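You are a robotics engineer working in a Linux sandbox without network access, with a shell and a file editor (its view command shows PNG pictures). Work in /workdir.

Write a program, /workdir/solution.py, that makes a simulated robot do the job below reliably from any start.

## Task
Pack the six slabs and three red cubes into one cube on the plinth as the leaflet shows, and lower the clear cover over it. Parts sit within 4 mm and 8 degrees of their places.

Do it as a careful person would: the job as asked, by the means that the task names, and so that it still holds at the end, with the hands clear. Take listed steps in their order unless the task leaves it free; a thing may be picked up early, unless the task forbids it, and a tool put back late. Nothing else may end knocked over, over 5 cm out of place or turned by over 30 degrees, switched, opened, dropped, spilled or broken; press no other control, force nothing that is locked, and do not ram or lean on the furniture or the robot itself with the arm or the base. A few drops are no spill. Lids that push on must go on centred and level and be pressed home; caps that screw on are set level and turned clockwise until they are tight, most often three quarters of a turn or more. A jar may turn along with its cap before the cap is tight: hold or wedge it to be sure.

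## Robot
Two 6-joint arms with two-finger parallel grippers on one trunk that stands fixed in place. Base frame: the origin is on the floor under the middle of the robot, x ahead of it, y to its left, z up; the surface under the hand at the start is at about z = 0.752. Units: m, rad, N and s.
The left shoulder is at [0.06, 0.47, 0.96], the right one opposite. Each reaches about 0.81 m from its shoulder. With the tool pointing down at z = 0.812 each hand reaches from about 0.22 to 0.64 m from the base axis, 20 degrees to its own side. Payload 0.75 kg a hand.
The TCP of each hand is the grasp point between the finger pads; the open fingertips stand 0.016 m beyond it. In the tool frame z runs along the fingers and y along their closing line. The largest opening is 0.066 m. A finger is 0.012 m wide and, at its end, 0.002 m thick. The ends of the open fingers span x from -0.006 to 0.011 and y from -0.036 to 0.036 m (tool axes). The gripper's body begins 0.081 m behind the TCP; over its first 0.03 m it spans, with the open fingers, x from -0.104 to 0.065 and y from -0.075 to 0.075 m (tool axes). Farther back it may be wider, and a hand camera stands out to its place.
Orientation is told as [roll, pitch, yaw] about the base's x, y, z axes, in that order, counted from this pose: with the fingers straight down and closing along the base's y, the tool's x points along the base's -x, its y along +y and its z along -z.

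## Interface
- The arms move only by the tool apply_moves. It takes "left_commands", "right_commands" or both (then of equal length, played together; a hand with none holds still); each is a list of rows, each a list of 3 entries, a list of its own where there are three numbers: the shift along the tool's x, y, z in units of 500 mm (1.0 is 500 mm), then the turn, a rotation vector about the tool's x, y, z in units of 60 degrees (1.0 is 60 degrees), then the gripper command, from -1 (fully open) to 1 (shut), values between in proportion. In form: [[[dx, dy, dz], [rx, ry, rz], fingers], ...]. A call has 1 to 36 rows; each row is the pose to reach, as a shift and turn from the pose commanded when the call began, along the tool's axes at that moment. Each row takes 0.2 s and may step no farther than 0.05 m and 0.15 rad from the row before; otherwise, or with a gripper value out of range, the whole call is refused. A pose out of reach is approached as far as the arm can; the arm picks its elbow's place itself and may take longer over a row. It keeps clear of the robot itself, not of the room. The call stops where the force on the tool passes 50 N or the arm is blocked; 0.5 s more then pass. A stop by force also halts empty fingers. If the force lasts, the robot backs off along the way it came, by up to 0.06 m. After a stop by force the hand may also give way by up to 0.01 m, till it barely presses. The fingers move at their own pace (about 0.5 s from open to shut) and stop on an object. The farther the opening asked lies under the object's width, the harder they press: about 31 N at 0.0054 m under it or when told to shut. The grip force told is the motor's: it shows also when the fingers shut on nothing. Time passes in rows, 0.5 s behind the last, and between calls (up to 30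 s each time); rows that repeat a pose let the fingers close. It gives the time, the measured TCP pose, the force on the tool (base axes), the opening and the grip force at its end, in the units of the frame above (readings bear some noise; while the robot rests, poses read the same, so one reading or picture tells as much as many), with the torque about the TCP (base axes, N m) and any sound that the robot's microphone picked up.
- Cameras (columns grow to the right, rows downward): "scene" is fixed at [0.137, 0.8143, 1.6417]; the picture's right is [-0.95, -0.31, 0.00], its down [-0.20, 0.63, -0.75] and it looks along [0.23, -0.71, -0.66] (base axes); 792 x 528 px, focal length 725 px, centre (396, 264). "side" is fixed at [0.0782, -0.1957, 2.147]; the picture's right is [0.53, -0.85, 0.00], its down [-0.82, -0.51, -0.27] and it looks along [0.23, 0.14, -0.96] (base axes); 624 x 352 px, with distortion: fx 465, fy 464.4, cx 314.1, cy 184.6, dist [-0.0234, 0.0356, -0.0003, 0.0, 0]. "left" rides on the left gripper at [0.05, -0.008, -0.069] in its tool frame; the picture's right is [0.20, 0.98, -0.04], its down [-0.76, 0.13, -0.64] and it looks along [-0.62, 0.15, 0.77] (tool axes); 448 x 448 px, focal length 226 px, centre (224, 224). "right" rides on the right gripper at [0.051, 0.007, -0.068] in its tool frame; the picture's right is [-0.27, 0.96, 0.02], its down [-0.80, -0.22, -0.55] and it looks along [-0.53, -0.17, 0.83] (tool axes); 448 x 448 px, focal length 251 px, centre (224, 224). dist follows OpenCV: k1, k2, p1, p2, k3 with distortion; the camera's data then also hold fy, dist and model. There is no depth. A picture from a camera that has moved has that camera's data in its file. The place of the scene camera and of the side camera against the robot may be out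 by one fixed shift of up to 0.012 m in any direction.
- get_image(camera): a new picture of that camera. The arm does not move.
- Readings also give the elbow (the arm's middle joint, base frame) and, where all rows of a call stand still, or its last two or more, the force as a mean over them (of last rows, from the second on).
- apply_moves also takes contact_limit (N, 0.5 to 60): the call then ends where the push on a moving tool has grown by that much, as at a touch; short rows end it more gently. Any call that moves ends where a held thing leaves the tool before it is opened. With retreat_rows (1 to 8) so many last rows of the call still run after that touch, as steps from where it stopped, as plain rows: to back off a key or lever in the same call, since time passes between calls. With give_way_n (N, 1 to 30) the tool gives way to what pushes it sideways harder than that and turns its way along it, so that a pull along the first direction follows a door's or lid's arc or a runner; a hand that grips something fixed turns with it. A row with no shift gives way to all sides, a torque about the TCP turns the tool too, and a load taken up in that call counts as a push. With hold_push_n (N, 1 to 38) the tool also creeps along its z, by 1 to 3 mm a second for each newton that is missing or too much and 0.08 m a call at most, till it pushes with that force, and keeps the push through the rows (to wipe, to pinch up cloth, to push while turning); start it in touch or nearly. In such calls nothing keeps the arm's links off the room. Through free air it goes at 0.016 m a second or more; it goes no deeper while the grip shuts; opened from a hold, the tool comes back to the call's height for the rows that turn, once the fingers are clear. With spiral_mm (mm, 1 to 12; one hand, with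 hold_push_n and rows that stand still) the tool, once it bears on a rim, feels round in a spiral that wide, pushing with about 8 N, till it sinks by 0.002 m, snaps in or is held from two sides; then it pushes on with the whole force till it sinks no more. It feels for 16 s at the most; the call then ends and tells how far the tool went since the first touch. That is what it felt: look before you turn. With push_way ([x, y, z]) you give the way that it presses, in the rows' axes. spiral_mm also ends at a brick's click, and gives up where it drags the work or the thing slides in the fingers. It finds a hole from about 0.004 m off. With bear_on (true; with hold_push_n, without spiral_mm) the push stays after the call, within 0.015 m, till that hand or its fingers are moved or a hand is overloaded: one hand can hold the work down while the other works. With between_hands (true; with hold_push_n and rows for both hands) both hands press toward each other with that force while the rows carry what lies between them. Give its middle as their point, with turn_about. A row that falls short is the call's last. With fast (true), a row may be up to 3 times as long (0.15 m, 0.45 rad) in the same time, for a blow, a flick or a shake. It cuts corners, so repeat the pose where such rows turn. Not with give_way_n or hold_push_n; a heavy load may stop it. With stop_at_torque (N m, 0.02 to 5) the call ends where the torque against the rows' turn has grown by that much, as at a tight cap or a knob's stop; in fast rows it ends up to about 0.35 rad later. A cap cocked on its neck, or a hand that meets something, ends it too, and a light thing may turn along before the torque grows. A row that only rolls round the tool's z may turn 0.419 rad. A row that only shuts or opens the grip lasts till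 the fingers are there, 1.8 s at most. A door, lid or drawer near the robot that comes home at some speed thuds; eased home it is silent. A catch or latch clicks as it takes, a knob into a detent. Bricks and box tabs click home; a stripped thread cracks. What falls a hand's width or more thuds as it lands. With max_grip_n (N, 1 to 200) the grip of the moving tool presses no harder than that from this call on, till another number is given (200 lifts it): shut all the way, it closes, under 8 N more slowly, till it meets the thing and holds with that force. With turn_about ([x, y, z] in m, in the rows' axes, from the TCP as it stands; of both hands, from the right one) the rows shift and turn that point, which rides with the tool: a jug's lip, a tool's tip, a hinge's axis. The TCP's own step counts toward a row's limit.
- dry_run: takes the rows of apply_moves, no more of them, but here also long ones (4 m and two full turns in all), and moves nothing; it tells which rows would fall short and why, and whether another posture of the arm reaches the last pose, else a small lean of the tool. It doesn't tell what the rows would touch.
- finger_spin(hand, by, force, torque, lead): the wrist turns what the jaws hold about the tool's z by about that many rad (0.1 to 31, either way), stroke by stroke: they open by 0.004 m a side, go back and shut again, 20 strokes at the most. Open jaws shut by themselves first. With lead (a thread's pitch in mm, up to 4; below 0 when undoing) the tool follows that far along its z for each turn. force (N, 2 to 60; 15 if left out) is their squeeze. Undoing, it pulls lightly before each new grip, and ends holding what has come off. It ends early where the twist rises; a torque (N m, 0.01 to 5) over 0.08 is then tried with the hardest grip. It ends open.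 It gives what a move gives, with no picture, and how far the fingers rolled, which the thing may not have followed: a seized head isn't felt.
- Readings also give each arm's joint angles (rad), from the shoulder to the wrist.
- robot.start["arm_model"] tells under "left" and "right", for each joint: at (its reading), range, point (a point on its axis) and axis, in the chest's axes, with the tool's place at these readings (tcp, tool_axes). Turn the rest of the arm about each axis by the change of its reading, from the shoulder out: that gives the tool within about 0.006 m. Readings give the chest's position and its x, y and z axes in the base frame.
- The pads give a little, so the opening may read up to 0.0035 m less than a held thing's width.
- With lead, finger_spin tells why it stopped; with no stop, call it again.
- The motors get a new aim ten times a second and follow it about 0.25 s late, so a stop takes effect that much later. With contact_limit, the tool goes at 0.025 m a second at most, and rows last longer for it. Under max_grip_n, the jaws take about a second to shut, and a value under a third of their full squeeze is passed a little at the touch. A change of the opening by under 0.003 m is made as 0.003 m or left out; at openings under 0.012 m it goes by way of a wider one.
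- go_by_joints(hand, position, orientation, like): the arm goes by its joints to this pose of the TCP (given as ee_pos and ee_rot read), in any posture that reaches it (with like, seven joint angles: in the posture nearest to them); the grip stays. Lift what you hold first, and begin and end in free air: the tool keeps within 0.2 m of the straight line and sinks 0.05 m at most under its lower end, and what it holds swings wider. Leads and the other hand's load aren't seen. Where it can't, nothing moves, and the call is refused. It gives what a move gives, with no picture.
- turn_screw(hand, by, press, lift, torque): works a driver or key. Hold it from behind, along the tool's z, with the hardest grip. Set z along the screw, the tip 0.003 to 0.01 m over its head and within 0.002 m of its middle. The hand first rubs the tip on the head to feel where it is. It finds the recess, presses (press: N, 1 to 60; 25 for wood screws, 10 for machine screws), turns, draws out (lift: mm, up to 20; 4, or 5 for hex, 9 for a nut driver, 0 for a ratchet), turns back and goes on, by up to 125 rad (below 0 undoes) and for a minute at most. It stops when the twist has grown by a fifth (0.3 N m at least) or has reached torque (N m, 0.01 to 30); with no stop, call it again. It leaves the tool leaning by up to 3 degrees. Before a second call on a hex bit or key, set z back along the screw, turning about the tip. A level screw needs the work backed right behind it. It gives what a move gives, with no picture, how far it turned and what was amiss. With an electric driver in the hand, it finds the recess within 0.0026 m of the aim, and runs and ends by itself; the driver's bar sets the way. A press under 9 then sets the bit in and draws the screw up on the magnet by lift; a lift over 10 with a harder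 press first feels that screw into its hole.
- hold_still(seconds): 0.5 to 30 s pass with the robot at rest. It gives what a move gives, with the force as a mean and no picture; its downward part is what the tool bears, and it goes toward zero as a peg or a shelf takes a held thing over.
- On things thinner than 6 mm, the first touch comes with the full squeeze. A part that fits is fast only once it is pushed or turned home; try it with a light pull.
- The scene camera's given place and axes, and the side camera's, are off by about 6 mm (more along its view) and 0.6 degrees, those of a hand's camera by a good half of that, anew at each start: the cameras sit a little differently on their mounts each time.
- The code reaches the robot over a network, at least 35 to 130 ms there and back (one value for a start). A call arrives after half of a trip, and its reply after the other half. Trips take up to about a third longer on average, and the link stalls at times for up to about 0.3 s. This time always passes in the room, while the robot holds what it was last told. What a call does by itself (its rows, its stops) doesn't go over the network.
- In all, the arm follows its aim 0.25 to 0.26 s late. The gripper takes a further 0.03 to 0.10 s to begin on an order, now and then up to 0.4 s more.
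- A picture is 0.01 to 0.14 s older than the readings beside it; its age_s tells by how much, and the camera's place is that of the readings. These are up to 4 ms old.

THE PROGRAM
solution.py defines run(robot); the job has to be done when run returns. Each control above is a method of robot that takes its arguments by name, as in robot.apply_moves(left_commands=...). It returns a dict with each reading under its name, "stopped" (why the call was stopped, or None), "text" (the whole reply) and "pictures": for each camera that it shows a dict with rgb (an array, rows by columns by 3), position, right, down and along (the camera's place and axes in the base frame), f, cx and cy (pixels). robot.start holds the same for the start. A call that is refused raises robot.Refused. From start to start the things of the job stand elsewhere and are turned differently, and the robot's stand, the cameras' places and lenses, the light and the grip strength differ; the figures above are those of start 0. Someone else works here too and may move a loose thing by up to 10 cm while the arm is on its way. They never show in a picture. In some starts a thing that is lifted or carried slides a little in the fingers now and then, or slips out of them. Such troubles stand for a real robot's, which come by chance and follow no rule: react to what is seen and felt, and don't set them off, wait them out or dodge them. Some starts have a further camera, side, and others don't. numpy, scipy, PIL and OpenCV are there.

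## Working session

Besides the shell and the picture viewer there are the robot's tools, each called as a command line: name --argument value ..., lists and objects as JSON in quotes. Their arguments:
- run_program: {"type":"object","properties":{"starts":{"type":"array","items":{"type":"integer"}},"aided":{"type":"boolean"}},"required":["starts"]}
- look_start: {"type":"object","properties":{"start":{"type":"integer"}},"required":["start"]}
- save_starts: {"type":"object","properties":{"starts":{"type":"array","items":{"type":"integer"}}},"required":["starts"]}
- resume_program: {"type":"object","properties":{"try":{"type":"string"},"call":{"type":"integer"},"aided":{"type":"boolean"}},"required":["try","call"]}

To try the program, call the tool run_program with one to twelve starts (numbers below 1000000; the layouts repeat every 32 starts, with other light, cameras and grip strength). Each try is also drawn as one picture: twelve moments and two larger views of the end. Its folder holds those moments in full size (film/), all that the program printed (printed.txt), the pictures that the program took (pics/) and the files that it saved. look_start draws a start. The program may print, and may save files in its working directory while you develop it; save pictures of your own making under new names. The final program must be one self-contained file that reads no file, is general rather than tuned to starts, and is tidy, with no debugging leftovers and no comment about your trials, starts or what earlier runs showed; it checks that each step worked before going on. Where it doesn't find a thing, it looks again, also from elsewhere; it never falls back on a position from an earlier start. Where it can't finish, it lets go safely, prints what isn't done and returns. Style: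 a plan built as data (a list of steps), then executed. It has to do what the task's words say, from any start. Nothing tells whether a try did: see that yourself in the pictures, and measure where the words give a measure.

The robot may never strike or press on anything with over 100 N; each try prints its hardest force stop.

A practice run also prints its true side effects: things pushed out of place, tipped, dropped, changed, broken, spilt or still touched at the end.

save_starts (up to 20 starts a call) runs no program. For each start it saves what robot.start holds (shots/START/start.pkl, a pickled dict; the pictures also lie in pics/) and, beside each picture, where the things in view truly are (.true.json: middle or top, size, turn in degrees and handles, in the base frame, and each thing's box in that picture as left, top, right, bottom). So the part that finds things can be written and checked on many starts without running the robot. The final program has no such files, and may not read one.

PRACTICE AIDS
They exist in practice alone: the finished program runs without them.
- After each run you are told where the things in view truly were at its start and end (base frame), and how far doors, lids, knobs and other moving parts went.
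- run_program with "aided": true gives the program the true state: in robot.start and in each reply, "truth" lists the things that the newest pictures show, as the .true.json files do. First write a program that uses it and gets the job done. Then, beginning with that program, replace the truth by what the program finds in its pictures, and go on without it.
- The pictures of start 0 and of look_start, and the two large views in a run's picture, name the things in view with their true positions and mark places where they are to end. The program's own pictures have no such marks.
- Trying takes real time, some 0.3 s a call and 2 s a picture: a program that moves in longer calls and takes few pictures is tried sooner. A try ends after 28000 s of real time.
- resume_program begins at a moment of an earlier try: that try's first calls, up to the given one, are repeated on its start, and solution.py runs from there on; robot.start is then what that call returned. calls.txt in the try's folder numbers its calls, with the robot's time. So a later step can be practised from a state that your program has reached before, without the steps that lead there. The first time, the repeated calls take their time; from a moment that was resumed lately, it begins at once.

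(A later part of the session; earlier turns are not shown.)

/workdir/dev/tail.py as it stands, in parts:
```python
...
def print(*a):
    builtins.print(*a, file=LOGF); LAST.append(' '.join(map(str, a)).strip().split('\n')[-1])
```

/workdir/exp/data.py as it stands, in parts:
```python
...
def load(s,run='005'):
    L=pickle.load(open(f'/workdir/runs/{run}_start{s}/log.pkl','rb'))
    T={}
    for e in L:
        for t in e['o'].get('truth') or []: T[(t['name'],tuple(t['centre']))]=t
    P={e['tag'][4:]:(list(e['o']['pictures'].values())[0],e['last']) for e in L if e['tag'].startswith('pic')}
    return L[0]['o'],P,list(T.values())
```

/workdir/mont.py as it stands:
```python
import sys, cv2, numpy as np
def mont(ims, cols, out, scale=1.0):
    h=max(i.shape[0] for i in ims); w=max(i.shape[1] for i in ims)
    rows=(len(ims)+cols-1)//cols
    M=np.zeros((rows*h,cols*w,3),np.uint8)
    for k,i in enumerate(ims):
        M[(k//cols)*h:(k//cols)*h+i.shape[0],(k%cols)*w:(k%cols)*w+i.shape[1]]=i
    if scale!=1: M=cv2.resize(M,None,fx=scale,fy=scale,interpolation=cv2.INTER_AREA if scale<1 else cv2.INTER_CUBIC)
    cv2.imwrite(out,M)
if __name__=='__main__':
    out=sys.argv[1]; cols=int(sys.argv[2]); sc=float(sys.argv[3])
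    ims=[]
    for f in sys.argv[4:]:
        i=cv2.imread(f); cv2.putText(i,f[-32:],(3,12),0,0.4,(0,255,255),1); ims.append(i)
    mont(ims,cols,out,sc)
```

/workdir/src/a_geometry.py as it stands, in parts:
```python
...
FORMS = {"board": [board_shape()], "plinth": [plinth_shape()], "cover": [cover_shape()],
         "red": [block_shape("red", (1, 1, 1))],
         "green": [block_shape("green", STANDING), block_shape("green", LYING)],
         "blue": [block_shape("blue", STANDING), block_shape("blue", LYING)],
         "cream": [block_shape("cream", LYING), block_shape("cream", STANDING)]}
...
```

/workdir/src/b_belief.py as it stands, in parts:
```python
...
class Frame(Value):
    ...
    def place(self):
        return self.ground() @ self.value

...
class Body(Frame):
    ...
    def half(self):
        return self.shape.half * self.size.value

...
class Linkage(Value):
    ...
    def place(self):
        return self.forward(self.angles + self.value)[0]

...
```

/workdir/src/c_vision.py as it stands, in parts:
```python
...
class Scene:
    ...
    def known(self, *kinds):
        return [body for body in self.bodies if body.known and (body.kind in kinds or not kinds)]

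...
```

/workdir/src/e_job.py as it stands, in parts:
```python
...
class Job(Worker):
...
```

```bash
cd /workdir && cat src/d_arm.py src/e_job.py
```

```text
# -------------------------------------------------------------------------------------- arms

class Arm(Hand):
    """Moves a hand to true poses, allowing for the friction and the sag of its joints."""

    # How far each joint rests from its command after turning backward and forward (rad); for the
    # shoulder, per metre that the wrist stands out.
    LAG = np.array([(1.5, 90, 15, 3.3, 3.5, 3.5), (-2, 11, -1, -2.1, -4.5, -3.2)]) * 1e-3

    def __init__(self, robot, belief, side):
        super().__init__(belief, robot.start, side)
        self.robot, self.sign = robot, 1 if side == "left" else -1
        self.command, self.forward = self.linkage.angles, np.ones(6, int)
        self.grip, self.rest = -1.0, pose((0.3, 0.43 * self.sign, TABLE_GUESS + 0.24), FINGERS_DOWN)
        self.shoulder, elbow, wrist = self.linkage.points[[1, 2, 4]]
        self.length = norm(elbow - self.shoulder) + norm(wrist - elbow)
        self.wrist = carry(inverse(self.linkage.tcp), wrist)

    def stretch(self, goal):
        """How much of the arm's length a pose takes."""
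        return norm(carry(goal, self.wrist) - self.shoulder) / self.length

    def drawn_in(self, goal):
        """The pose, shifted level toward the shoulder if that is needed to reach it."""
        arm = carry(goal, self.wrist) - self.shoulder
        allowed = np.sqrt((0.99 * self.length) ** 2 - arm[2] ** 2)
        return moved(goal, arm * (X + Y) * min(0, allowed / norm(arm[:2]) - 1))

    def solve(self, goal, near=None):
        """The joint readings at which the tool truly has this pose, or None."""
        linkage = self.linkage
        if near is None:
            near = linkage.zero.copy()
            a, b = (carry(tool, self.wrist) - self.shoulder for tool in (linkage.tcp, goal))
            near[0] += (np.arctan2(b[1], b[0]) - np.arctan2(a[1], a[0])) * linkage.axes[0, 2]
            rest = inverse(linkage.forward(near)[0]) @ goal
            roll = np.arctan2(rest[1, 0] - rest[0, 1], rest[0, 0] + rest[1, 1])
            near[5] = (near[5] + roll * (linkage.axes[5] @ linkage.tcp[:3, 2]) + np.pi) % (2 * np.pi) - np.pi
        angles = linkage.backward(goal @ inverse(self.tool.value), near + linkage.value)
        return None if angles is None else angles - linkage.value

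    def reaches(self, goal):
        angles = self.solve(goal) if self.stretch(goal) < 0.98 else None
        return angles is not None and all(abs(angles - self.linkage.limits.mean(1)) < np.ptp(self.linkage.limits, axis=1) / 2 - 0.2)

    def hull(self, opening):
        """Points on the fingers, the gripper's body and the camera, in the tool's frame."""
        depths = np.r_[0:24:3, 24:96:8] * MM
        body = grid(np.linspace(-104, 65, 12), np.linspace(-75, 75, 11), (-81,)) * MM
        camera = carry(self.bracket, grid((-20, 0, 20), (-20, 0, 20), (-20, 2)) * MM)
        return np.vstack([finger_points(opening, -1, depths), finger_points(opening, 1, depths), body, camera])

    def take(self, reading):
        self.opening = reading[self.side + "_grip_width"]
        self.follow(self.told(reading), np.array(reading[self.side + "_joint angles"])[Linkage.JOINTS])
        return reading["stopped"]

    def go_by_joints(self, told):
        """Goes to a pose as the readings tell it. After this the command is known exactly."""
        rolls = Rotation.from_matrix(told[:3, :3] @ FINGERS_DOWN).as_euler("xyz")
        self.take(self.robot.go_by_joints(hand=self.side, position=told[:3, 3].tolist(), orientation=rolls.tolist()))
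        self.command = self.linkage.backward(told, self.linkage.angles)

    def loads(self, angles):
        arm = carry(self.linkage.forward(angles)[0], self.wrist) - self.shoulder
        return np.array([1, norm(arm[:2]), 1, 1, 1, 1])

    def send(self, commands, **options):
        """Plays joint commands, one to a row."""
        for first in range(0, len(commands), 36):
            part, back = commands[first:first + 36], inverse(self.linkage.forward(self.command)[0])
            steps = [twist(np.eye(4), back @ self.linkage.forward(angles)[0]) for angles in part]
            rows = [[(step[:3] / 0.5).tolist(), (step[3:] / (60 * DEG)).tolist(), self.grip] for step in steps]
            stopped = self.take(self.robot.apply_moves(**{self.side + "_commands": rows}, **options))
            self.command = part[-1]
            if stopped:
                trace("stopped", stopped)
                self.go_by_joints(self.linkage.forward(self.linkage.angles - self.LAG.mean(0) * self.loads(self.linkage.angles))[0])
                raise Setback(f"the {self.side} arm was stopped: {stopped}")

    def run(self, path):
        """Leads the joints along a path. Where one turns back, its friction is taken up first."""
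        commands, last = [self.command], self.linkage.angles
        for angles in path:
            forward = np.where(abs(angles - last) > 3e-4, angles > last, self.forward)
            lags = self.LAG[forward, range(6)] * self.loads(angles)
            for aim in [last - lags] * any(forward[1:3] != self.forward[1:3]) + [angles - lags]:
                step = twist(*(self.linkage.forward(end)[0] for end in (commands[-1], aim)))
                rows = int(max(norm(step[:3]) / 0.045, norm(step[3:]) / 0.14)) + 1
                commands += list(np.linspace(commands[-1], aim, rows + 1)[1:])
            self.forward, last = forward, angles
        self.send(commands[1:])

    def trim(self, point, shift):
        """Shifts a point of the tool a little sideways, by the joints that have the least friction."""
        screws = self.linkage.forward(self.linkage.angles)[1]
        ease = np.array([0.7, 0, 0, 0.5, 1, 0])
        slopes = (screws[:3] + np.cross(screws[3:].T, point).T)[:2] * ease
        turns = ease * (np.linalg.pinv(slopes) @ shift[:2])
        forward = np.where(abs(turns) > 8e-4, turns > 0, self.forward)
        play = self.LAG[self.forward, range(6)] - self.LAG[forward, range(6)]
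        self.forward = forward
        self.send([self.command + 0.8 * (turns + play)])

    def sink(self, depth):
        """Lets the shoulder down, so that the hand comes to bear lightly on what is under it."""
        turn = np.eye(6)[1] * depth / self.loads(self.linkage.angles)[1]
        self.send([self.command + turn / 2, self.command + turn])

    def line(self, goal, start, step):
        """Joint angles along the straight way from a posture to a pose."""
        end = self.solve(goal)
        if end is None:
            raise Setback(f"the {self.side} arm does not reach there")
        a, b = (self.linkage.forward(angles)[0] for angles in (start, end))
        turn = max(norm(twist(a, b)[3:]), abs(end[5] - start[5]) - abs(end[0] - start[0]))
        path = []
        for share in np.linspace(0, 1, int(max(norm(b[:3, 3] - a[:3, 3]) / step, turn / 0.12)) + 2)[1:]:
            near = start + share * (end - start)
            between = pose(a[:3, 3] + share * (b - a)[:3, 3], self.linkage.forward(near)[0][:3, :3])
            angles = self.linkage.backward(between, near) if self.stretch(between) < 0.99 else None
            path.append(near if angles is None else angles)
        return path

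    def move(self, *goals, step=25 * MM):
        path = [self.linkage.angles]
        for goal in goals:
            path += self.line(self.drawn_in(goal), path[-1], step)
        self.run(path[1:])

    def set_opening(self, opening, **options):
        self.grip = float(np.clip(1 - 2 * opening / WIDEST, -1, 1))
        self.send([self.command] * 2, **options)


# ---------------------------------------------------------------------------------- handling

# "hold" is the tool's pose in the body's frame, "seat" the body's pose where it is to go.
Grip = namedtuple("Grip", "arm body hold width opening seat")
CUBE_TURNS = Rotation.create_group("O").as_matrix().round()
LEANS = np.array([0, 10, -10, 18, -18, 25, -25, 32, -32, 38, -38, 45, -45]) * DEG


def resting(body):
    """A body's pose, set level if it nearly is."""
    place = body.place()
    tilt = np.cross(place[:3, 2], Z)
    return moved(place, turn=tilt) if norm(tilt) < 5 * DEG else place


def holds(body, depth):
    """Ways to take a body from above: the tool's pose in its frame and the width between the pads."""
    half, scale = body.half(), body.size.value[0]
    for yaw in np.arange(0, 360, 15 if body.kind == "cover" else 90) * DEG:
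        across = rotation(yaw * Z)[:, 1]
        if body.kind == "cover":
            spots, width = [body.shape.solids[0].sum(0) * Z * scale], 2 * KNOB_RADIUS * scale
        elif body.kind == "plinth":
            width = (PLINTH_HALF - RECESS_HALF) * scale
            spots = [half * Z + sign * across * (half[0] - width / 2) for sign in (-1, 1)]
        else:
            spots, width = [half * Z], 2 * abs(across) @ half
        for spot, lean in itertools.product(spots, LEANS):
            axes = rotation(yaw * Z) @ rotation(lean * Y) @ FINGERS_DOWN
            rise = PAD_HALF * (np.cos(lean) + abs(np.sin(lean))) - depth
            yield pose(spot + rise * Z - axes @ (PAD_MIDDLE, 0, FINGERTIP - PAD_HALF), axes), width


class Worker:
    """Looks at things, takes them and sets them down."""

    def __init__(self, robot):
        self.robot, self.belief = robot, Belief()
        self.arms = [Arm(robot, self.belief, side) for side in ("left", "right")]
        self.scene = Scene(self.belief)
        self.table = self.scene.table
        self.arm = self.held = self.view = None
        self.failed = []

    def floor(self):
        return self.table.place()[2, 3]

    def look(self):
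        """Takes a picture with the working hand and returns the bodies seen in it."""
        picture = self.robot.get_image(camera=self.arm.side)["pictures"][self.arm.side]
        self.arm.follow(camera_pose(picture) @ inverse(self.arm.bracket))
        trace("picture", self, picture)
        self.view = View(picture, self.arm)
        seen = self.scene.track(self.view)
        trace("looked", self, seen)
        return seen

    def use(self, arm):
        """Changes the working hand; the other one waits at its side."""
        if self.arm not in (None, arm):
            self.travel(self.arm.rest)
        self.arm = arm

    def travel(self, goal):
        """Goes up, across at a height that clears everything, and down to a pose."""
        arm, start = self.arm, self.arm.tool.place()
        hull = arm.hull(arm.opening)
        if self.held:
            hull = np.vstack([hull, carry(self.held.value, grid(*[np.linspace(-1, 1, 5)] * 3) * self.held.half())])
        bottoms = [carry(end, hull)[:, 2].min() for end in (start, goal)]
        for height in self.floor() + np.arange(65, 200, 10) * MM:
            up, over = (arm.drawn_in(moved(end, max(0, height - bottom) * Z)) for end, bottom in zip((start, goal), bottoms))
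            way = [arm.linkage.forward(angles + arm.linkage.value)[0] for angles in arm.line(over, arm.solve(up), 15 * MM)]
            if self.scene.clearance(np.vstack([carry(tool, hull) for tool in way]), [self.held]) > 14 * MM:
                break
        arm.move(up, over, goal)

    def look_at(self, point, distance, heading):
        """Looks at a point from above, over the fingers. "heading" counts from the arm's own direction."""
        arm = self.arm
        outward = unit((point - arm.shoulder) * (X + Y))
        sight = carry(arm.bracket, unit(np.array([0, -0.5, 1])) * distance)
        for lean in np.arange(0, 55, 6) * DEG:
            axes = (rotation(np.cross(outward, Z) * lean)
                    @ rotation((np.arctan2(outward[1], outward[0]) + heading * arm.sign) * Z) @ FINGERS_DOWN)
            goal = pose(point - axes @ sight, axes)
            if arm.reaches(goal) and self.scene.clearance(carry(goal, arm.hull(WIDEST))) > 12 * MM:
                self.travel(goal)
                if arm.grip > -1:
                    arm.set_opening(WIDEST)
                return self.look()
        return []

    def nearer_arm(self, point):
        return min(self.arms, key=lambda arm: norm(point - arm.shoulder) - 0.12 * (arm is self.arm))

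    def inspect(self, body, distance=0.17, times=2):
        """Looks at a body from different sides till it was seen so many times; tells if it was."""
        middle = body.place()[:3, 3]
        self.use(self.nearer_arm(middle))
        facing, outward = -self.arm.tool.place()[:3, 0], middle - self.arm.shoulder
        heading = np.clip(np.arctan2(np.cross(outward, facing)[2], outward[:2] @ facing[:2]) * self.arm.sign, -2.4, 2.4)
        for turn in np.array([0, 70, 140, 210]) * DEG:
            times -= body in self.look_at(middle, distance, heading - np.copysign(turn, heading))
            if not times:
                return True
        return False

    def search(self, kind, count, near=None):
        """Looks over the table, beginning near a point, till so many things of a kind are known."""
        spots = grid((0.3, 0.43, 0.55), np.linspace(-0.32, 0.32, 5), (self.floor(),))
        near = self.arm.tool.place()[:3, 3] if near is None else near
        spots = [near * (X + Y) + self.floor() * Z] + sorted(spots, key=lambda spot: norm(spot - near))
        for headings in ((40, -50), (110, 0)):
            for spot, heading in itertools.product(spots, headings):
                if len(self.scene.known(kind)) >= count:
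                    return
                self.scene.thorough = True
                self.use(self.nearer_arm(spot))
                self.look_at(spot, 0.27, heading * DEG)
        raise Setback(f"a {kind} thing is not to be found")

    def choose(self, bodies, seats, parent, depth, drop=0):
        """The best grip that takes one of the bodies to one of its seats in a parent frame, or None."""
        options, clearance = [], self.scene.clearance
        for arm, body in itertools.product(self.arms, bodies):
            for hold, width in holds(body, depth):
                tool = resting(body) @ hold
                if arm.stretch(tool) > 0.98:
                    continue
                for gap in (7 * MM, 4.5 * MM):
                    hull = carry(tool, arm.hull(width + 2 * gap))
                    room = clearance(np.vstack([hull - back * tool[:3, 2] for back in (0, 0.015, 0.03, 0.06)]), [body])
                    if room > 3 * MM:
                        break
                room = min(room, hull[:, 2].min() - self.floor())
                if room < 0.8 * MM:
                    continue
                cost = (4 * MM / min(room, 6 * MM) + (gap < 5 * MM) + 15 * max(0, arm.stretch(tool) - 0.94)
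                        + 3 * (1 + tool[2, 2]) + 0.3 * (arm is not self.arm)
                        + 2 * sum(norm(twist(tool, other) * (60, 60, 60, 3, 3, 3)) < 1 for other in self.failed))
                for seat, price in seats(body):
                    end = parent.place() @ moved(seat, drop * Z) @ hold
                    if arm.stretch(end) < 0.97 and end[2, 2] < -0.6:
                        options.append((cost + price + 6 * (1 + end[2, 2]) + 15 * max(0, arm.stretch(end) - 0.94),
                                        Grip(arm, body, hold, width, width + 2 * gap, seat), tool, end))
        for _, grip, tool, end in sorted(options, key=lambda option: option[0]):
            hull = carry(end, grip.arm.hull(grip.width + 6 * MM))
            if (min(clearance(hull, [grip.body]), hull[:, 2].min() - self.floor() - 4 * MM) > 0.3 * MM
                    and grip.arm.reaches(tool) and grip.arm.reaches(end)):
                trace("grip", self, grip, tool, end, _)
                return grip
        return None

    def steer(self, goal, point, tolerance):
        """Looks and trims till a point of the tool is over its place; returns what is left to go."""
        for tries_left in range(4, -1, -1):
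            self.look()
            here = carry(self.arm.tool.place(), point)
            miss = carry(goal(), point) - here
            trace("steer", miss, twist(self.arm.tool.place(), goal())[3:])
            if norm(miss[:2]) > 15 * MM:
                raise Setback("the work has moved")
            if norm(miss[:2]) < tolerance or not tries_left:
                return miss
            if norm(miss[:2]) > 4 * MM:
                self.arm.move(goal(), step=6 * MM)
            else:
                self.arm.trim(here, miss)

    def take(self, grip):
        """Comes down on a body, watching it, and shuts the fingers on it."""
        arm, body, tip = grip.arm, grip.body, FINGERTIP * Z
        planned = resting(body) @ grip.hold

        def goal(back):
            tool = resting(body) @ grip.hold
            if not body.known or norm(twist(planned, tool) * (1, 1, 1, 0.05, 0.05, 0.05)) > 15 * MM:
                raise Setback(f"the {body.kind} thing is no longer where it was")
            return tool @ pose(-back * Z)

        self.use(arm)
        self.failed.append(planned)
        self.travel(goal(60 * MM))
        self.look()
        arm.set_opening(grip.opening)
        arm.move(goal(24 * MM), step=12 * MM)
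        self.steer(lambda: goal(24 * MM), tip, 2 * MM)
        arm.move(goal(0), step=8 * MM)
        miss = self.steer(lambda: goal(0), tip, 2 * MM)
        if miss[2] < -5 * MM:
            raise Setback("the fingers landed on something")
        if miss[2] < -1 * MM or body.level:
            arm.sink(-miss[2] + 3 * MM * body.level)
        arm.set_opening(0)
        trace("gripped", grip, arm.opening)
        if not -6 * MM < arm.opening - grip.width < 3 * MM:
            arm.set_opening(grip.opening)
            raise Setback("the fingers did not get it square")
        self.held, self.width = body, arm.opening
        body.attach(arm.tool)
        body.loosen(spread(1, 0.7, 2, 2))

    def let_go(self, parent, gap=4 * MM):
        """Opens the fingers a little and draws them out."""
        arm, body = self.arm, self.held
        body.attach(parent)
        self.held = None
        arm.set_opening(arm.opening + 3.5 * MM)
        arm.set_opening(self.width + 2 * gap + 2 * MM)
        body.loosen(body.wander(1))
        arm.move(moved(arm.tool.place(), 30 * MM * Z), step=8 * MM)

    def place(self, seat, parent, way):
        """Leads the held body to a seat by offsets (mm) from it; the first ones are watched closely."""
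        arm, body = self.arm, self.held

        def goal(offset):
            return parent.place() @ moved(seat, np.array(offset) * MM) @ inverse(body.value)

        self.travel(goal(way[0][0] + 10 * Z))
        self.look()
        for offset, tolerance in way:
            arm.move(goal(offset), step=7 * MM)
            if parent is not self.table:
                parent.loosen(parent.wander(1))
            foot = carry(body.value, -(abs(seat[2, :3]) @ body.half()) * seat[2, :3])
            miss = self.steer(lambda: goal(offset), foot, tolerance * MM)
            if miss[2] < -4 * MM:
                raise Setback(f"the {body.kind} thing caught on something")

    def set_aside(self, body):
        """Puts a body, the usual way up, on a free spot of the table where it is easy to take."""
        form, scale = FORMS[body.kind][0], body.size.value
        spots = grid((0.27, 0.3, 0.33), np.r_[-0.3:-0.11:0.03, 0.12:0.31:0.03], (form.half[2] * scale[2],))
        rooms = self.scene.clearance(carry(self.table.place(), spots * (X + Y))[:, None] + np.outer((0.005, 0.04), Z), [body])
        prices = (0.08 / np.clip(rooms - norm(form.half[:2]), 1e-3, 0.08)) ** 2 + abs(spots[:, 1])
        best = [np.where(spots[:, 1] * sign > 0, prices, np.inf).argmin() for sign in (-1, 1)]
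        seats = [(pose(spots[index], rotation(yaw * Z) @ turn), prices[index])
                 for index in best for yaw in (0, 45 * DEG) for turn in fitting_turns(body, form)]
        grip = self.choose([body], lambda _: seats, self.table, 13 * MM)
        if not grip:
            return False
        self.take(grip)
        self.place(grip.seat, self.table, [(14 * Z, 5), (0 * Z, 5)])
        self.arm.sink(3 * MM)
        self.let_go(self.table)
        body.upright(form)
        self.inspect(body)
        return True


def fitting_turns(body, form):
    """The quarter turns after which a body fills the same box as an upright one of this shape."""
    turns = [turn for turn in CUBE_TURNS if np.allclose(abs(turn) @ body.shape.half, form.half, atol=MM)]
    return [turn for turn in turns if turn[2, 2] == 1] or turns


# --------------------------------------------------------------------------------------- job

# A part's place is given by its lowest cell and its cells along x, y and z. It comes down "aside"
# (mm) of that place, moves over to "snug" against its neighbours and, once down, slides to "home".
Part = namedtuple("Part", "colour corner cells aside snug home depth drop", defaults=(14, 0))


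class Job(Worker):
    def __init__(self, robot):
        super().__init__(robot)
        self.plinth, self.cover = (next(body for body in self.scene.bodies if body.kind == kind) for kind in ("plinth", "cover"))
        self.origin, self.packed = None, []

    def survey(self):
        for arm in self.arms:
            arm.go_by_joints(arm.rest)
        for arm in self.arms:
            self.use(arm)
            ahead = rotation(-25 * DEG * arm.sign * Z) @ rotation(-35 * DEG * Y) @ FINGERS_DOWN
            arm.move(pose((0.5, 0.11 * arm.sign - 0.04, self.floor() + 0.22), ahead))
            for opening in (0.6 * WIDEST, WIDEST):
                arm.set_opening(opening)
                self.calibrate()
            for x, y, distance, heading in ((0.5, 0.2, 0.33, 30), (0.55, 0.14, 0.27, -40), (0.53, 0.27, 0.27, 80),
                                            (0.41, 0.18, 0.26, 10), (0.45, 0.02, 0.27, 20)):
                self.look_at(np.array([x, y * arm.sign, self.floor()]), distance, heading * DEG)
        for kind, count in KIT.items():
            self.search(kind, count)

    def calibrate(self):
        """Finds how the hand's camera sits from where it sees the fingers."""
        arm = self.arm
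        arm.fingers.shape = finger_shape(arm.opening)
        picture = self.robot.get_image(camera=arm.side)["pictures"][arm.side]
        before = self.belief.state()
        match, = self.scene.match(View(picture, arm), [arm.fingers])
        trace("calibrate", arm, match)
        if match.found < 0.75:
            self.belief.restore(before)

    def slide_route(self, prices):
        """The plinth's best way, by two straight legs, to a place; "prices" rates the places."""
        place, step = self.plinth.place(), 6 * MM
        rim = np.vstack([np.linspace(a, b, 12) for _, a, b in sides(self.plinth.half())]) - 6 * MM * Z
        shifts = grid(np.arange(-45, 46), np.arange(-25, 26), (0,)) * step
        rooms = self.scene.clearance(carry(place, rim) + shifts[:, None], [self.plinth] + self.on_plinth())
        tolls = (np.maximum(10 * MM - rooms, 0) / (5 * MM)).reshape(91, 51) ** 2
        ends = prices(place[:3, 3] + shifts, rooms)
        routes = []
        for index in np.argsort(ends)[:40]:
            bends = shifts[::3]
            ways = np.concatenate([np.linspace(0 * bends, bends, 15), np.linspace(bends, shifts[index], 15)])
            cells = np.int32(np.round(ways / step))
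            legs = np.repeat([norm(bends, axis=1), norm(bends - shifts[index], axis=1)], 15, 0) / 15
            costs = (legs * (5 + 30 * tolls[cells[..., 0] + 45, cells[..., 1] + 25])).sum(0) + ends[index]
            routes.append((costs.min(), [bends[costs.argmin()], shifts[index]]))
        return [moved(place, shift) for shift in min(routes, key=lambda route: route[0])[1]]

    def on_plinth(self):
        inward = inverse(self.plinth.place())
        return [body for body in self.scene.known() if not body.level
                and (abs(inward @ body.place())[:2, 3] < self.plinth.half()[:2] + 8 * MM).all()]

    def draw_plinth(self):
        """Slides the plinth, held by its rim, to where both hands can work on it upright."""
        def prices(spots, rooms):
            reach = np.max([norm((spots - arm.shoulder)[:, :2], axis=1) for arm in self.arms], 0)
            return ((np.maximum(reach - 0.535, 0) / 0.015) ** 2 + (np.maximum(0.315 - spots[:, 0], 0) / 0.03) ** 2
                    + (np.maximum(0.02 - rooms, 0) / 0.01) ** 2)

        self.search("plinth", 1)
        self.inspect(self.plinth, 0.2)
        if self.origin is None:
            self.origin = self.plinth.place()
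        route = self.slide_route(prices)
        trace("route", route)
        seat = inverse(self.table.place()) @ route[-1]
        grip = self.choose([self.plinth], lambda _: [(seat, 0)], self.table, RIM_HEIGHT)
        if not grip:
            raise Setback("the plinth's rim is out of reach")
        self.take(grip)
        self.look()
        self.arm.move(*(place @ inverse(self.plinth.value) for place in route), step=8 * MM)
        self.look()
        self.let_go(self.table)
        self.inspect(self.plinth, 0.2)
        if norm(twist(self.plinth.place(), route[-1])[:2]) > 15 * MM:
            raise Setback("the plinth did not follow")

    def seat(self, part):
        """The pose of a part's place, in the plinth's frame."""
        middle = (np.array(part.corner) + np.array(part.cells) / 2 - (1.5, 1.5, 0)) * CELL
        middle[2] += PLINTH_HEIGHT / 2 - RIM_HEIGHT
        return pose(middle * self.scene.size.value, rotation(90 * DEG * Z * (part.cells[0] < part.cells[1])))

    def misfit(self, body, part):
        """The shift and turn from a part's place to a body, in the plinth's axes."""
        place = inverse(self.plinth.place()) @ body.place()
        misses = [twist(self.seat(part) @ pose(axes=turn), place) for turn in fitting_turns(body, FORMS[body.kind][0])]
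        return min(misses, key=norm)

    def pack(self, part):
        form = FORMS[part.colour][0]
        self.search(part.colour, KIT[part.colour])

        def seats(body):
            return [(self.seat(part) @ pose(axes=turn), 0) for turn in fitting_turns(body, form) if turn[2, 2] == 1]

        spare = [body for body in self.scene.known(part.colour) if body not in self.packed]
        grip = self.choose(spare, seats, self.plinth, part.depth * MM, (part.drop + 1) * MM)
        if not grip:
            if not any(self.set_aside(body) for body in spare):
                raise Setback("no way to take the part")
            return self.pack(part)
        self.take(grip)
        tops = [(inverse(self.plinth.place()) @ body.place())[2, 3] + body.half()[2] for body in self.packed]
        foot = self.seat(part)[2, 3] - grip.body.half()[2]
        clear = max(max(tops + [0]) - foot, 10 * MM) / MM + 6
        way = [(np.r_[part.aside, clear], 1.3), (np.r_[part.aside, part.drop + 9], 2),
               (np.r_[part.snug, part.drop + 7], 1.0), (np.r_[part.snug, part.drop], 3)]
        if part.home != part.snug:
            way.append((np.r_[part.home, part.drop], 3))
        self.place(grip.seat, self.plinth, way)
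        self.arm.sink(2.5 * MM)
        self.let_go(self.plinth)
        grip.body.correct(np.r_[-part.drop * MM * Z, 0, 0, 0])
        self.inspect(grip.body)
        trace("packed", self, grip.body, part)
        self.packed.append(grip.body)

    def recover(self):
        raise RuntimeError


Step = namedtuple("Step", "name action details", defaults=((),))


def packing(*details):
    part = Part(*details)
    return Step(f"pack the {part.colour} part at cell {part.corner}", Job.pack, (part,))


PLAN = [
    Step("find the things of the job", Job.survey),
    Step("draw the plinth into reach", Job.draw_plinth),
    packing("cream", (1, 0, 0), (2, 2, 1), (-4, 4), (-3, 3), (1, -1)),
    packing("red", (0, 0, 0), (1, 1, 1), (-4, 4), (1.5, 3), (0.5, -1), 13),
    packing("red", (1, 1, 1), (1, 1, 1), (-0.5, 0.5), (-0.5, 0.5), (-0.5, 0.5)),
    packing("green", (1, 2, 0), (2, 1, 2), (-3, 5), (-3, -1.5), (1, -0.5), 16),
    packing("blue", (0, 1, 0), (1, 2, 2), (-5, 4), (1.5, -1.5), (1.5, -1.5), 16),
    packing("cream", (0, 1, 2), (2, 2, 1), (0, 0), (0, 0), (0, 0)),
    packing("green", (0, 0, 1), (2, 1, 2), (0, -4), (0, 0), (0, 0), 16),
    packing("blue", (2, 0, 1), (1, 2, 2), (4, -4), (0, 0), (0, 0), 16),
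    packing("red", (2, 2, 2), (1, 1, 1), (4, 4), (0.3, 0.3), (0.3, 0.3), 6.5, 6.5),
]


def run(robot):
    job = Job(robot)
    for step in PLAN:
        trace("step", job, step)
        step.action(job, *step.details)
    job.use(None)
```

```bash
cd /workdir && cat dev/tail.py dev/lib.py dev/show.py dev/build.sh && head -60 runs/007_start0/trace.txt
```

```text
# ======================= development wrapper (not part of the final program)
import pickle, traceback
np.set_printoptions(suppress=True, linewidth=200, precision=1)
DEV = dict(n=0, calls=0, snaps=[], truth={}, notes=[], job=None, ims=[])
def f1(a, k=1e3): return '[' + ' '.join('%.1f' % v for v in np.ravel(a) * k) + ']'
def snapshot(w):
    it = w.belief.items
    return dict(state=w.belief.state(), parents=[it.index(i.parent) if getattr(i, 'parent', None) else None for i in it], arm=w.arm.side,
                bodies=[(b.known, [f is b.shape for f in FORMS[b.kind]].index(True)) for b in w.scene.bodies], thorough=w.scene.thorough,
                arms=[(a.linkage.angles, a.opening) for a in w.arms], truth=DEV.get('last'), call=DEV['calls'])
def overlay(scene, view, text):
    im = np.uint8(255 * (view.colours[..., ::-1] / 255) ** .75).copy()
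    if scene.known():
        S, _ = scene.sample(view, scene.known())
        if len(S.points):
            m, su, _ = view.measure(S, 2.5)
            for u, ok in zip(view.project(S.points), (su > .5) & (abs(m) < 1.5)):
                cv2.circle(im, tuple(np.int32(u.round()).tolist()), 1, (0, 255, 0) if ok else (255, 0, 255), -1)
    cv2.putText(im, text, (3, 16), 0, .55, (0, 255, 255), 1)
    return im
def true_report(job):
    T = DEV.get('last')
    if not T: return
    pl = [t for t in T if 'plinth' in t['name']]
    if not pl: return
    pl = pl[0]; P = job.plinth.place(); yaw = np.degrees(np.arctan2(P[1, 0], P[0, 0])); yaw += (pl['yaw'] - yaw + 45) % 90 - 45
    k = job.scene.size.value[0]; out = []
    for t in T:
        kind = 'cover' if 'cover' in t['name'] else t['name'].split()[0]
        d = (np.array(t['centre']) - pl['centre']) @ rotation(yaw * DEG * Z)
        if norm(d[:2]) < .06 and kind in ('red', 'green', 'blue', 'cream', 'cover'):
            e = min([d - job.seat(s.details[0])[:3, 3] for s in PLAN if s.details and s.details[0].colour == kind] or [d - .0626 * k * Z], key=norm)
            out.append('%s%s y%.0f t%d' % (kind[0:2], f1(e), (t['yaw'] - yaw + 45) % 90 - 45, (t['tilt'] + 45) % 90 - 45))
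    print('  TRUE', pl['centre'], pl['yaw'], ' '.join(out))
def trace(kind, *a):
    if kind == 'picture':
        DEV['n'] += 1; DEV['notes'] = []; DEV['snaps'].append(dict(snapshot(a[0]), n=DEV['n'], pic={k: v for k, v in a[1].items() if k != 'rgb'}, png=cv2.imencode('.png', a[1]['rgb'])[1]))
    elif kind == 'track': DEV['notes'].append(' '.join('%s%d/%d' % (b.kind[:2], m.share * 10, m.found * 10) for b, m in zip(a[1], a[2]) if m.share))
    elif kind == 'again': DEV['notes'].append('AGAIN %s %.2f/%.2f' % (a[1].kind, a[2].share, a[2].found))
    elif kind == 'find':
        if a[2].found > .75 and a[2].share > .5: DEV['notes'].append('F:%s%d/%d/%d/%d' % (a[1].kind[:3], a[2].share * 10, a[2].found * 100, a[2].edges, a[3] * 10))
    elif kind == 'looked':
        w = a[0]; print('   #%d c%d %s k%d' % (DEV['n'], DEV['calls'], w.arm.side[0], len(w.scene.known())), ' | '.join(dict.fromkeys(DEV['notes'])))
        DEV['snaps'][-1]['jpg'] = cv2.imencode('.jpg', overlay(w.scene, w.view, str(DEV['n'])), [1, 92])[1]
    elif kind == 'steer':
        w = DEV['job']; print('      miss', f1(a[0]), f1(a[1], 1 / DEG), *(('held', f1(w.held.value[:3, 3]), f1(w.held.value[:2, 2], 1 / DEG)) if w.held else ()))
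    elif kind == 'grip':
        g = a[1]; print('  grip', g.arm.side, g.body.kind, f1(g.body.place()[:3, 3]), 'lean %.0f %.0f' % (np.degrees(np.arccos(min(1, -a[2][2, 2]))), np.degrees(np.arcsin(a[3][2, 0]))), 'w', f1([g.width, g.opening]), 'cost %.1f' % a[4])
    elif kind == 'gripped': print('  gripped', f1([a[0].width, a[1]]))
    elif kind == 'calibrate': print('  calibrate', a[0].side, '%.2f' % a[1].found, f1(twist(a[0].bracket, a[0].camera.value)))
    elif kind == 'route': print('  route', f1(DEV['job'].plinth.place()[:2, 3]), *[f1(p[:2, 3]) for p in a[0]])
    elif kind == 'packed':
        m = a[0].misfit(a[1], a[2]); print('  PACKED', a[2].colour, f1(m[:3]), f1(m[3:], 1 / DEG)); true_report(a[0])
    elif kind == 'step':
        DEV['job'] = a[0]; print('STEP', a[1].name, 'call', DEV['calls'], 'k %.3f' % a[0].scene.size.value[0])
    else: print('  ', kind, *a)
class Spy:
    def __init__(self, robot): self.robot = robot
    def __getattr__(self, name):
        f = getattr(self.robot, name)
        if name in ('start', 'Refused'): return f
        def call(**kw):
            DEV['calls'] += 1; r = f(**kw)
            if r.get('truth') and name == 'get_image': DEV['last'] = r['truth']
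            return r
        return call
real_run = run
def run(robot):
    try: real_run(Spy(robot))
    except Exception: print(traceback.format_exc())
    finally:
        st = {k: v for k, v in robot.start.items() if k != 'pictures'}; st['pictures'] = {c: {k: v for k, v in p.items() if k != 'rgb'} for c, p in robot.start['pictures'].items()}
        pickle.dump(dict(start=st, snaps=DEV['snaps']), open('log.pkl', 'wb'))
        LOGF.close(); builtins.print('done', DEV['n'], LAST[-1][:150])
import builtins
LOGF = open('trace.txt', 'w'); LAST = ['']
def print(*a):
    builtins.print(*a, file=LOGF); LAST.append(' '.join(map(str, a)).strip().split('\n')[-1])
import sys,glob,time,pickle,os
sys.path.insert(0,'/workdir'); sys.path.insert(0,'/workdir/exp')
TR=[]
def trace(*a): TR.append(a)
for _f in sorted(glob.glob('/workdir/src/*.py')): exec(compile(open(_f).read(),_f,'exec'))
from mont import mont
np.set_printoptions(suppress=True,linewidth=220,precision=3)
COL=dict(red=(0,0,255),green=(0,255,0),blue=(255,128,0),cream=(255,0,255),board=(255,255,0),plinth=(0,255,255),cover=(255,255,255),fingers=(0,128,255))
def draw(scene,view,text='',z=2,bodies=None):
    im=cv2.resize(np.uint8(255*(view.colours[...,::-1]/255)**.75),None,fx=z,fy=z,interpolation=cv2.INTER_CUBIC)
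    B=scene.known() if bodies is None else bodies
    if B:
        S,_=scene.sample(view,B)
        if len(S.points):
            m,su,_=view.measure(S,2.5)
            for u,o,ok in zip(view.project(S.points),S.owner,(su>.5)&(abs(m)<1.5)):
                cv2.circle(im,tuple(np.int32(((u+.5)*z-.5).round()).tolist()),1,(0,255,0) if ok else (255,0,255),-1)
    cv2.putText(im,text,(3,16),0,.55,(0,255,255),1)
    return im
# show.py RUN n1 n2 ... | a-b : overlays from a run
import sys,pickle,cv2
sys.path.insert(0,'/workdir'); from mont import mont
L=pickle.load(open(f'/workdir/runs/{sys.argv[1]}/log.pkl','rb')); S={s['n']:s for s in L['snaps']}; ns=[]
for a in sys.argv[2:]:
    a=a.split('-'); ns+=range(int(a[0]),int(a[-1])+1)
mont([cv2.imdecode(S[n]['jpg'],1)[:350] for n in ns if n in S and 'jpg' in S[n]],min(4,len(ns)),'/workdir/tmp/a.png')
cd /workdir; cat src/*.py dev/tail.py > solution.py; python3 -m py_compile solution.py && wc -l src/*.py | tail -1
STEP find the things of the job call 0 k 1.000
  calibrate left 0.98 [2.3 -0.2 -2.2 1.2 -0.1 -1.9]
  calibrate left 0.96 [2.4 -0.3 -2.5 1.4 -0.5 -2.9]
   #1 c9 l k7 F:blu10/94/6/10 | F:blu10/99/7/10 | F:gre10/99/7/10 | F:pli9/89/8/10 | F:pli9/88/7/10 | F:red10/82/6/9 | F:red10/99/4/10 | F:boa7/94/8/7
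   #2 c11 l k9 bl3/9 gr10/9 pl4/9 re10/9 bo6/7 | F:gre10/99/8/10 | F:red10/99/7/10
   #3 c13 l k9 bl7/9 bl10/9 gr3/9 re10/9 bo2/9 | F:cre10/77/5/9 | F:cre10/76/5/8
   #4 c15 l k9 bl10/9 bl7/9 gr10/9 gr10/9 pl1/9 re10/9 re10/9 re6/9 bo5/9
   #5 c17 l k9 bl4/9 gr3/9 gr4/9 pl10/9 re10/9 re7/9 re10/9 bo3/9
  calibrate right 0.89 [2.6 -0.1 -0.2 1.4 0.3 -0.6]
  calibrate right 0.89 [2.8 -0.1 -0.3 1.9 -0.6 -1.4]
   #6 c25 r k11 pl3/9 | F:cov10/99/8/10 | F:cre10/97/7/10 | F:cre6/99/3/7 | F:boa5/93/6/7
   #7 c27 r k11 bl4/9 gr8/9 gr10/9 pl7/9 cr10/9 re5/9 bo2/9 | F:cre8/83/6/6
   #8 c29 r k12 co8/9 | F:cre8/93/6/9 | F:cre8/86/4/9
   #9 c31 r k13 gr3/9 pl4/9 co6/9 cr10/9 | F:boa7/96/8/7
   #10 c33 r k13 gr10/9 gr10/9 pl10/9 cr10/9 cr7/3 re10/9 re7/9 bo4/9 bo2/9 | gr10/9 gr10/9 pl10/9 cr10/9 re10/9 re7/9 bo4/9 bo2/9
STEP draw the plinth into reach call 33 k 1.021
   #11 c35 r k13 gr5/9 gr10/9 pl9/8 cr7/9 re5/9 bo2/9 bo1/9
   #12 c37 r k13 bl9/9 bl10/9 gr7/9 pl9/9 re10/9 re10/9 bo4/9
  route [477.7 -9.2] [315.7 2.8] [315.7 2.8]
  grip right plinth [477.7 -9.2 764.6] lean 10 -10 w [19.0 33.0] cost 0.8
   #13 c39 r k13 bl8/9 bl10/9 pl8/9 cr1/9 re10/9 re8/9 bo4/8
   #14 c42 r k13 bl5/9 bl10/9 pl7/8 re7/9 re6/9 bo1/8
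      miss [-0.7 0.5 0.1] [0.0 0.2 -0.1]
   #15 c44 r k13 bl5/9 bl10/9 pl6/8 re6/9 re6/9 bo1/9
      miss [-0.8 -0.6 0.3] [-0.1 0.2 0.1]
  gripped [19.0 18.6]
   #16 c47 r k13 bl3/9 bl5/9 gr1/3 pl4/9 re2/9 bo0/8 | bl3/9 bl5/9 pl4/9 re2/9 bo0/8
   #17 c49 r k13 pl4/9 re5/0 bo0/3 | pl4/8
   #18 c55 r k13 bl9/9 bl1/9 gr4/9 pl8/9 re4/9 re10/9 bo4/9
   #19 c57 r k13 gr10/9 gr10/9 pl8/7 re5/9 bo2/9 bo2/9
STEP pack the cream part at cell (1, 0, 0) call 57 k 1.021
  grip right cream [485.9 -122.0 774.6] lean 18 -9 w [48.6 62.6] cost 0.9
   #20 c59 r k13 co3/9 cr10/9 bo4/8
   #21 c62 r k13 cr10/9 bo3/8
      miss [1.1 -0.3 -0.6] [-0.1 -0.5 0.1]
   #22 c64 r k13 cr9/9 bo2/8
      miss [1.4 -0.4 -0.3] [-0.4 -0.1 -0.3]
  gripped [48.6 47.6]
   #23 c67 r k13 gr2/9 pl5/7 cr7/9 bo1/9
   #24 c69 r k13 gr2/9 pl5/7 cr7/9 bo0/9
      miss [-0.3 0.6 0.3] [-0.3 -0.0 -0.2] held [3.1 -0.6 14.9] [-10.0 0.6]
   #25 c71 r k13 gr2/9 pl4/9 cr7/9 bo0/9
      miss [-0.3 0.4 0.9] [0.1 -0.0 0.1] held [3.1 -0.6 14.9] [-10.0 0.6]
   #26 c73 r k13 gr2/9 pl4/9 cr7/9
      miss [1.0 -1.3 1.0] [-0.3 -0.3 0.2] held [3.1 -0.6 15.0] [-10.0 0.6]
   #27 c75 r k13 gr2/9 pl4/7 cr7/9 bo0/9
      miss [0.6 -0.9 1.0] [-0.3 -0.3 0.2] held [3.1 -0.6 15.0] [-10.0 0.6]
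   #28 c77 r k13 gr2/9 pl4/7 cr7/9 bo0/9
      miss [-0.8 -0.1 1.0] [-0.3 -0.3 0.1] held [3.1 -0.6 15.0] [-10.0 0.6]
   #29 c79 r k13 gr2/9 pl4/7 cr7/9
      miss [-0.8 0.4 -1.1] [0.0 0.0 0.2] held [3.1 -0.6 15.0] [-9.9 0.6]
   #30 c81 r k13 gr3/9 pl4/7 cr7/9
      miss [1.1 0.5 -1.1] [0.2 -0.0 0.3] held [3.0 -0.6 15.0] [-9.9 0.6]
   #31 c88 r k13 gr10/9 pl6/8 cr10/9 re6/9 bo2/9 bo2/9
   #32 c90 r k13 bl9/9 bl10/9 pl5/7 cr10/9 re10/9 re10/9 re4/9 bo4/9
  PACKED cream [1.2 -0.3 0.8] [-0.3 -0.5 -0.1]
  TRUE [0.327, 0.004, 0.764] -95.0 cr[0.9 -0.6 0.5] y0 t0
STEP pack the red part at cell (0, 0, 0) call 90 k 1.023
  grip left red [425.7 127.8 775.9] lean 0 -0 w [24.1 38.1] cost 1.0
   #33 c93 l k13 bl2/9 bl10/9 gr2/9 re10/9 re8/9 re10/9 bo4/9
```

```bash
cd /workdir && ls runs runs/007_start0 && cat runs/007_start0/printed.txt | head -30 && ls shots && cat dev/t_survey.py dev/all_survey.sh exp/data.py
```

```text
runs:
002_start1
003_start0
004_start2
005_start0
005_start1
005_start10
005_start11
005_start14
005_start2
005_start3
005_start4
005_start5
005_start6
005_start7
005_start9
006_start0
006_start1
006_start2
007_start0

runs/007_start0:
calls.txt
film
film.png
log.pkl
pics
printed.txt
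solution.py
trace.txt
done 88 <run_path>.Setback: no way to take the part
0
1
10
11
12
13
14
15
2
3
4
5
6
7
8
9
from lib import *
from data import load,STARTS
def compare(sc,T):
    out=[]
    for t in T:
        k=[k for k in KIT if (k+' slab' in t['name'] or t['name']==k+' cube' or (k in('plinth','cover','board') and t['name'].endswith(k) and 'puzzle board' not in t['name']))]
        if not k or t['centre'][0]>.7 or abs(t['centre'][1])>.45: continue
        c=sc.known(k[0])
        b=min(c,key=lambda b:norm(b.place()[:2,3]-t['centre'][:2])) if c else None
        if b is None or norm(b.place()[:2,3]-t['centre'][:2])>.02: out.append(k[0]+' MISSING'); continue
        P=b.place(); d=(P[:3,3]-t['centre'])*1e3+(13*Z if k[0]=='cover' else 0)
        yaw=(np.degrees(np.arctan2(P[1,0],P[0,0]))-t['yaw']+45)%90-45; tilt=np.degrees(np.arccos(min(1,P[2,2])))-min(t['tilt']%90,90-t['tilt']%90)
        out.append('%s %.0f %.0f %.0f y%.0f t%.0f'%(k[0][:3],*d,yaw,tilt))
    return ' | '.join(sorted(out))
FP=[]
def note(sc,v,old,T,s,tag):
    for b in sc.known():
        if b in old: continue
        d=min([norm(b.place()[:2,3]-t['centre'][:2]) for t in T if b.kind+' slab' in t['name'] or t['name']==b.kind+' cube' or t['name'].endswith(' '+b.kind)]+[9])
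        if d>.028 or (b.kind in('green','blue') and b.shape.half[2]<.02) or (b.kind=='cream' and b.shape.half[2]>.02):
            im=cv2.copyMakeBorder(draw(sc,v,'',3,[b]),150,150,150,150,0); u=np.int32(v.project(b.place()[:3,3])*3); im=im[u[1]:u[1]+300,u[0]:u[0]+300].copy(); cv2.putText(im,f'{s} {tag} {b.kind} {d*1e3:.0f}',(3,16),0,.5,(0,255,255),1); FP.append(im); mont(FP,6,f'/workdir/tmp/fp{eval(sys.argv[1])[0]}.png')
if __name__=='__main__':
  verbose=len(sys.argv)>2
  mo=pickle.load(open('/workdir/tmp/mounts.pkl','rb'))
  for s in (eval(sys.argv[1]) if len(sys.argv)>1 else STARTS):
    st,P,T=load(s); be=Belief(); H={h:Hand(be,st,h) for h in('left','right')}; sc=Scene(be); ims=[]; t0=time.time(); cnt=[]
    for h in H:
        for tag in [f'{h} fingers {k}' for k in range(3)]+[f'{h} survey {k}' for k in range(8)]:
            pic,rd=P[tag]; hd=H[h]; hd.opening=rd[h+'_grip_width']; hd.follow(camera_pose(pic)@inverse(hd.bracket)); v=View(pic,hd); TR.clear(); t1=time.time()
            if 'fingers' in tag:
                hd.fingers.shape=finger_shape(hd.opening); m=sc.match(v,[hd.fingers])
                if verbose: print(tag,m,twist(hd.bracket,hd.camera.value)*1e3,mo[s,h]*1e3)
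                continue
            old=sc.known(); seen=sc.track(v); note(sc,v,old,T,s,tag); ims.append(draw(sc,v,tag,1)); cnt.append('%d%s'%(len(sc.known()),'!'*sum(a[0]=='again' for a in TR)))
            if verbose:
                print(tag,round(time.time()-t1,1),len(seen),len(sc.known()))
                for a in TR:
                    if a[0]=='track': print('   track',' '.join('%s %.2f/%.2f'%(b.kind,*m) for b,m in zip(a[2],a[3]) if m.share))
                    elif a[3].found>.5 or a[0]=='again': print('   ',a[0],a[2].kind,np.array(a[3]),np.array(a[4:]))
    k=np.mean([t['size'][0]/.11 for t in T if 'plinth' in t['name']]+[t['size'][2]/.1012 for t in T if 'cover' in t['name']])
    print(s,'t %.0f'%(time.time()-t0),' '.join(cnt),'k %.3f true %.3f'%(sc.size.value[0],k)); print('   ',compare(sc,T))
    mont(ims,4,f'/workdir/tmp/s{s}.png')
cd /workdir; rm -f tmp/fp*.png; export OPENBLAS_NUM_THREADS=1; python3 dev/t_survey.py "[0,1,2,3,4,5]" > tmp/o1 & python3 dev/t_survey.py "[6,7,9,10,11,14]" >tmp/o2; wait; cat tmp/o1 tmp/o2 | grep -oE "^[0-9].*|[a-z]+ MISSING|boa [^|]*" | tr '\n' ' ' | sed -E 's/ ([0-9]+ t [0-9])/\n\1/g'; python3 mont.py tmp/a.png 1 1 tmp/fp*.png
import pickle,numpy as np,glob,json
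STARTS=[0,1,2,3,4,5,6,7,9,10,11,14]
def load(s,run='005'):
    L=pickle.load(open(f'/workdir/runs/{run}_start{s}/log.pkl','rb'))
    T={}
    for e in L:
        for t in e['o'].get('truth') or []: T[(t['name'],tuple(t['centre']))]=t
    P={e['tag'][4:]:(list(e['o']['pictures'].values())[0],e['last']) for e in L if e['tag'].startswith('pic')}
    return L[0]['o'],P,list(T.values())
```

```bash
cd /workdir && cat >> dev/lib.py <<'EOF'
class Dummy:
    Refused=RuntimeError
    def __init__(s,start): s.start=start
def load_run(run):
    L=pickle.load(open(f'/workdir/runs/{run}/log.pkl','rb')); return L,{s['n']:s for s in L['snaps']}
def restore(L,s,job=None):
    job=job or Job(Dummy(L['start'])); it=job.belief.items
    job.belief.restore(s['state'])
    for i,p in zip(it,s['parents']):
        if p is not None: i.parent=it[p]
    for b,(k,f) in zip(job.scene.bodies,s['bodies']): b.known=k; b.shape=FORMS[b.kind][f]
    job.scene.thorough=s['thorough']
    for a,(ang,o) in zip(job.arms,s['arms']): a.linkage.angles=ang; a.opening=o
    job.arm=[a for a in job.arms if a.side==s['arm']][0]
    job.held=next((b for b in job.scene.bodies if b.parent is job.arm.tool),None)
    return job
def picture(s): return dict(s['pic'],rgb=cv2.imdecode(s['png'],1))
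EOF
cat > dev/t1.py <<'EOF'
from lib import *
L,S=load_run(sys.argv[1]); j=restore(L,S[int(sys.argv[2])])
for b in j.scene.known(): print(b.kind,b.place()[:3,3],np.degrees(np.arccos(min(1,b.place()[2,2]))).round(1),b.half())
EOF
cd dev && python3 t1.py 007_start0 88; cd ..; python3 dev/show.py 007_start0 6-10 87 88 86
```

```text
blue [ 0.313 -0.023  0.796] 1.1 [0.024 0.012 0.025]
blue [0.5   0.227 0.788] 0.6 [0.024 0.012 0.025]
green [0.304 0.016 0.797] 0.7 [0.024 0.012 0.025]
green [0.587 0.073 0.787] 0.2 [0.024 0.012 0.025]
plinth [0.327 0.001 0.764] 0.4 [0.056 0.056 0.012]
cover [ 0.516 -0.258  0.8  ] 0.2 [0.043 0.043 0.039]
cream [0.341 0.013 0.785] 0.2 [0.024 0.024 0.012]
cream [ 0.677 -0.23   0.786] 13.6 [0.024 0.024 0.012]
red [ 0.35  -0.025  0.785] 1.5 [0.012 0.012 0.012]
red [0.327 0.    0.809] 1.5 [0.012 0.012 0.012]
red [0.603 0.211 0.775] 0.6 [0.012 0.012 0.012]
board [0.51  0.164 0.757] 0.0 [0.087 0.103 0.005]
board [ 0.482 -0.217  0.756] 0.0 [0.087 0.103 0.005]
```

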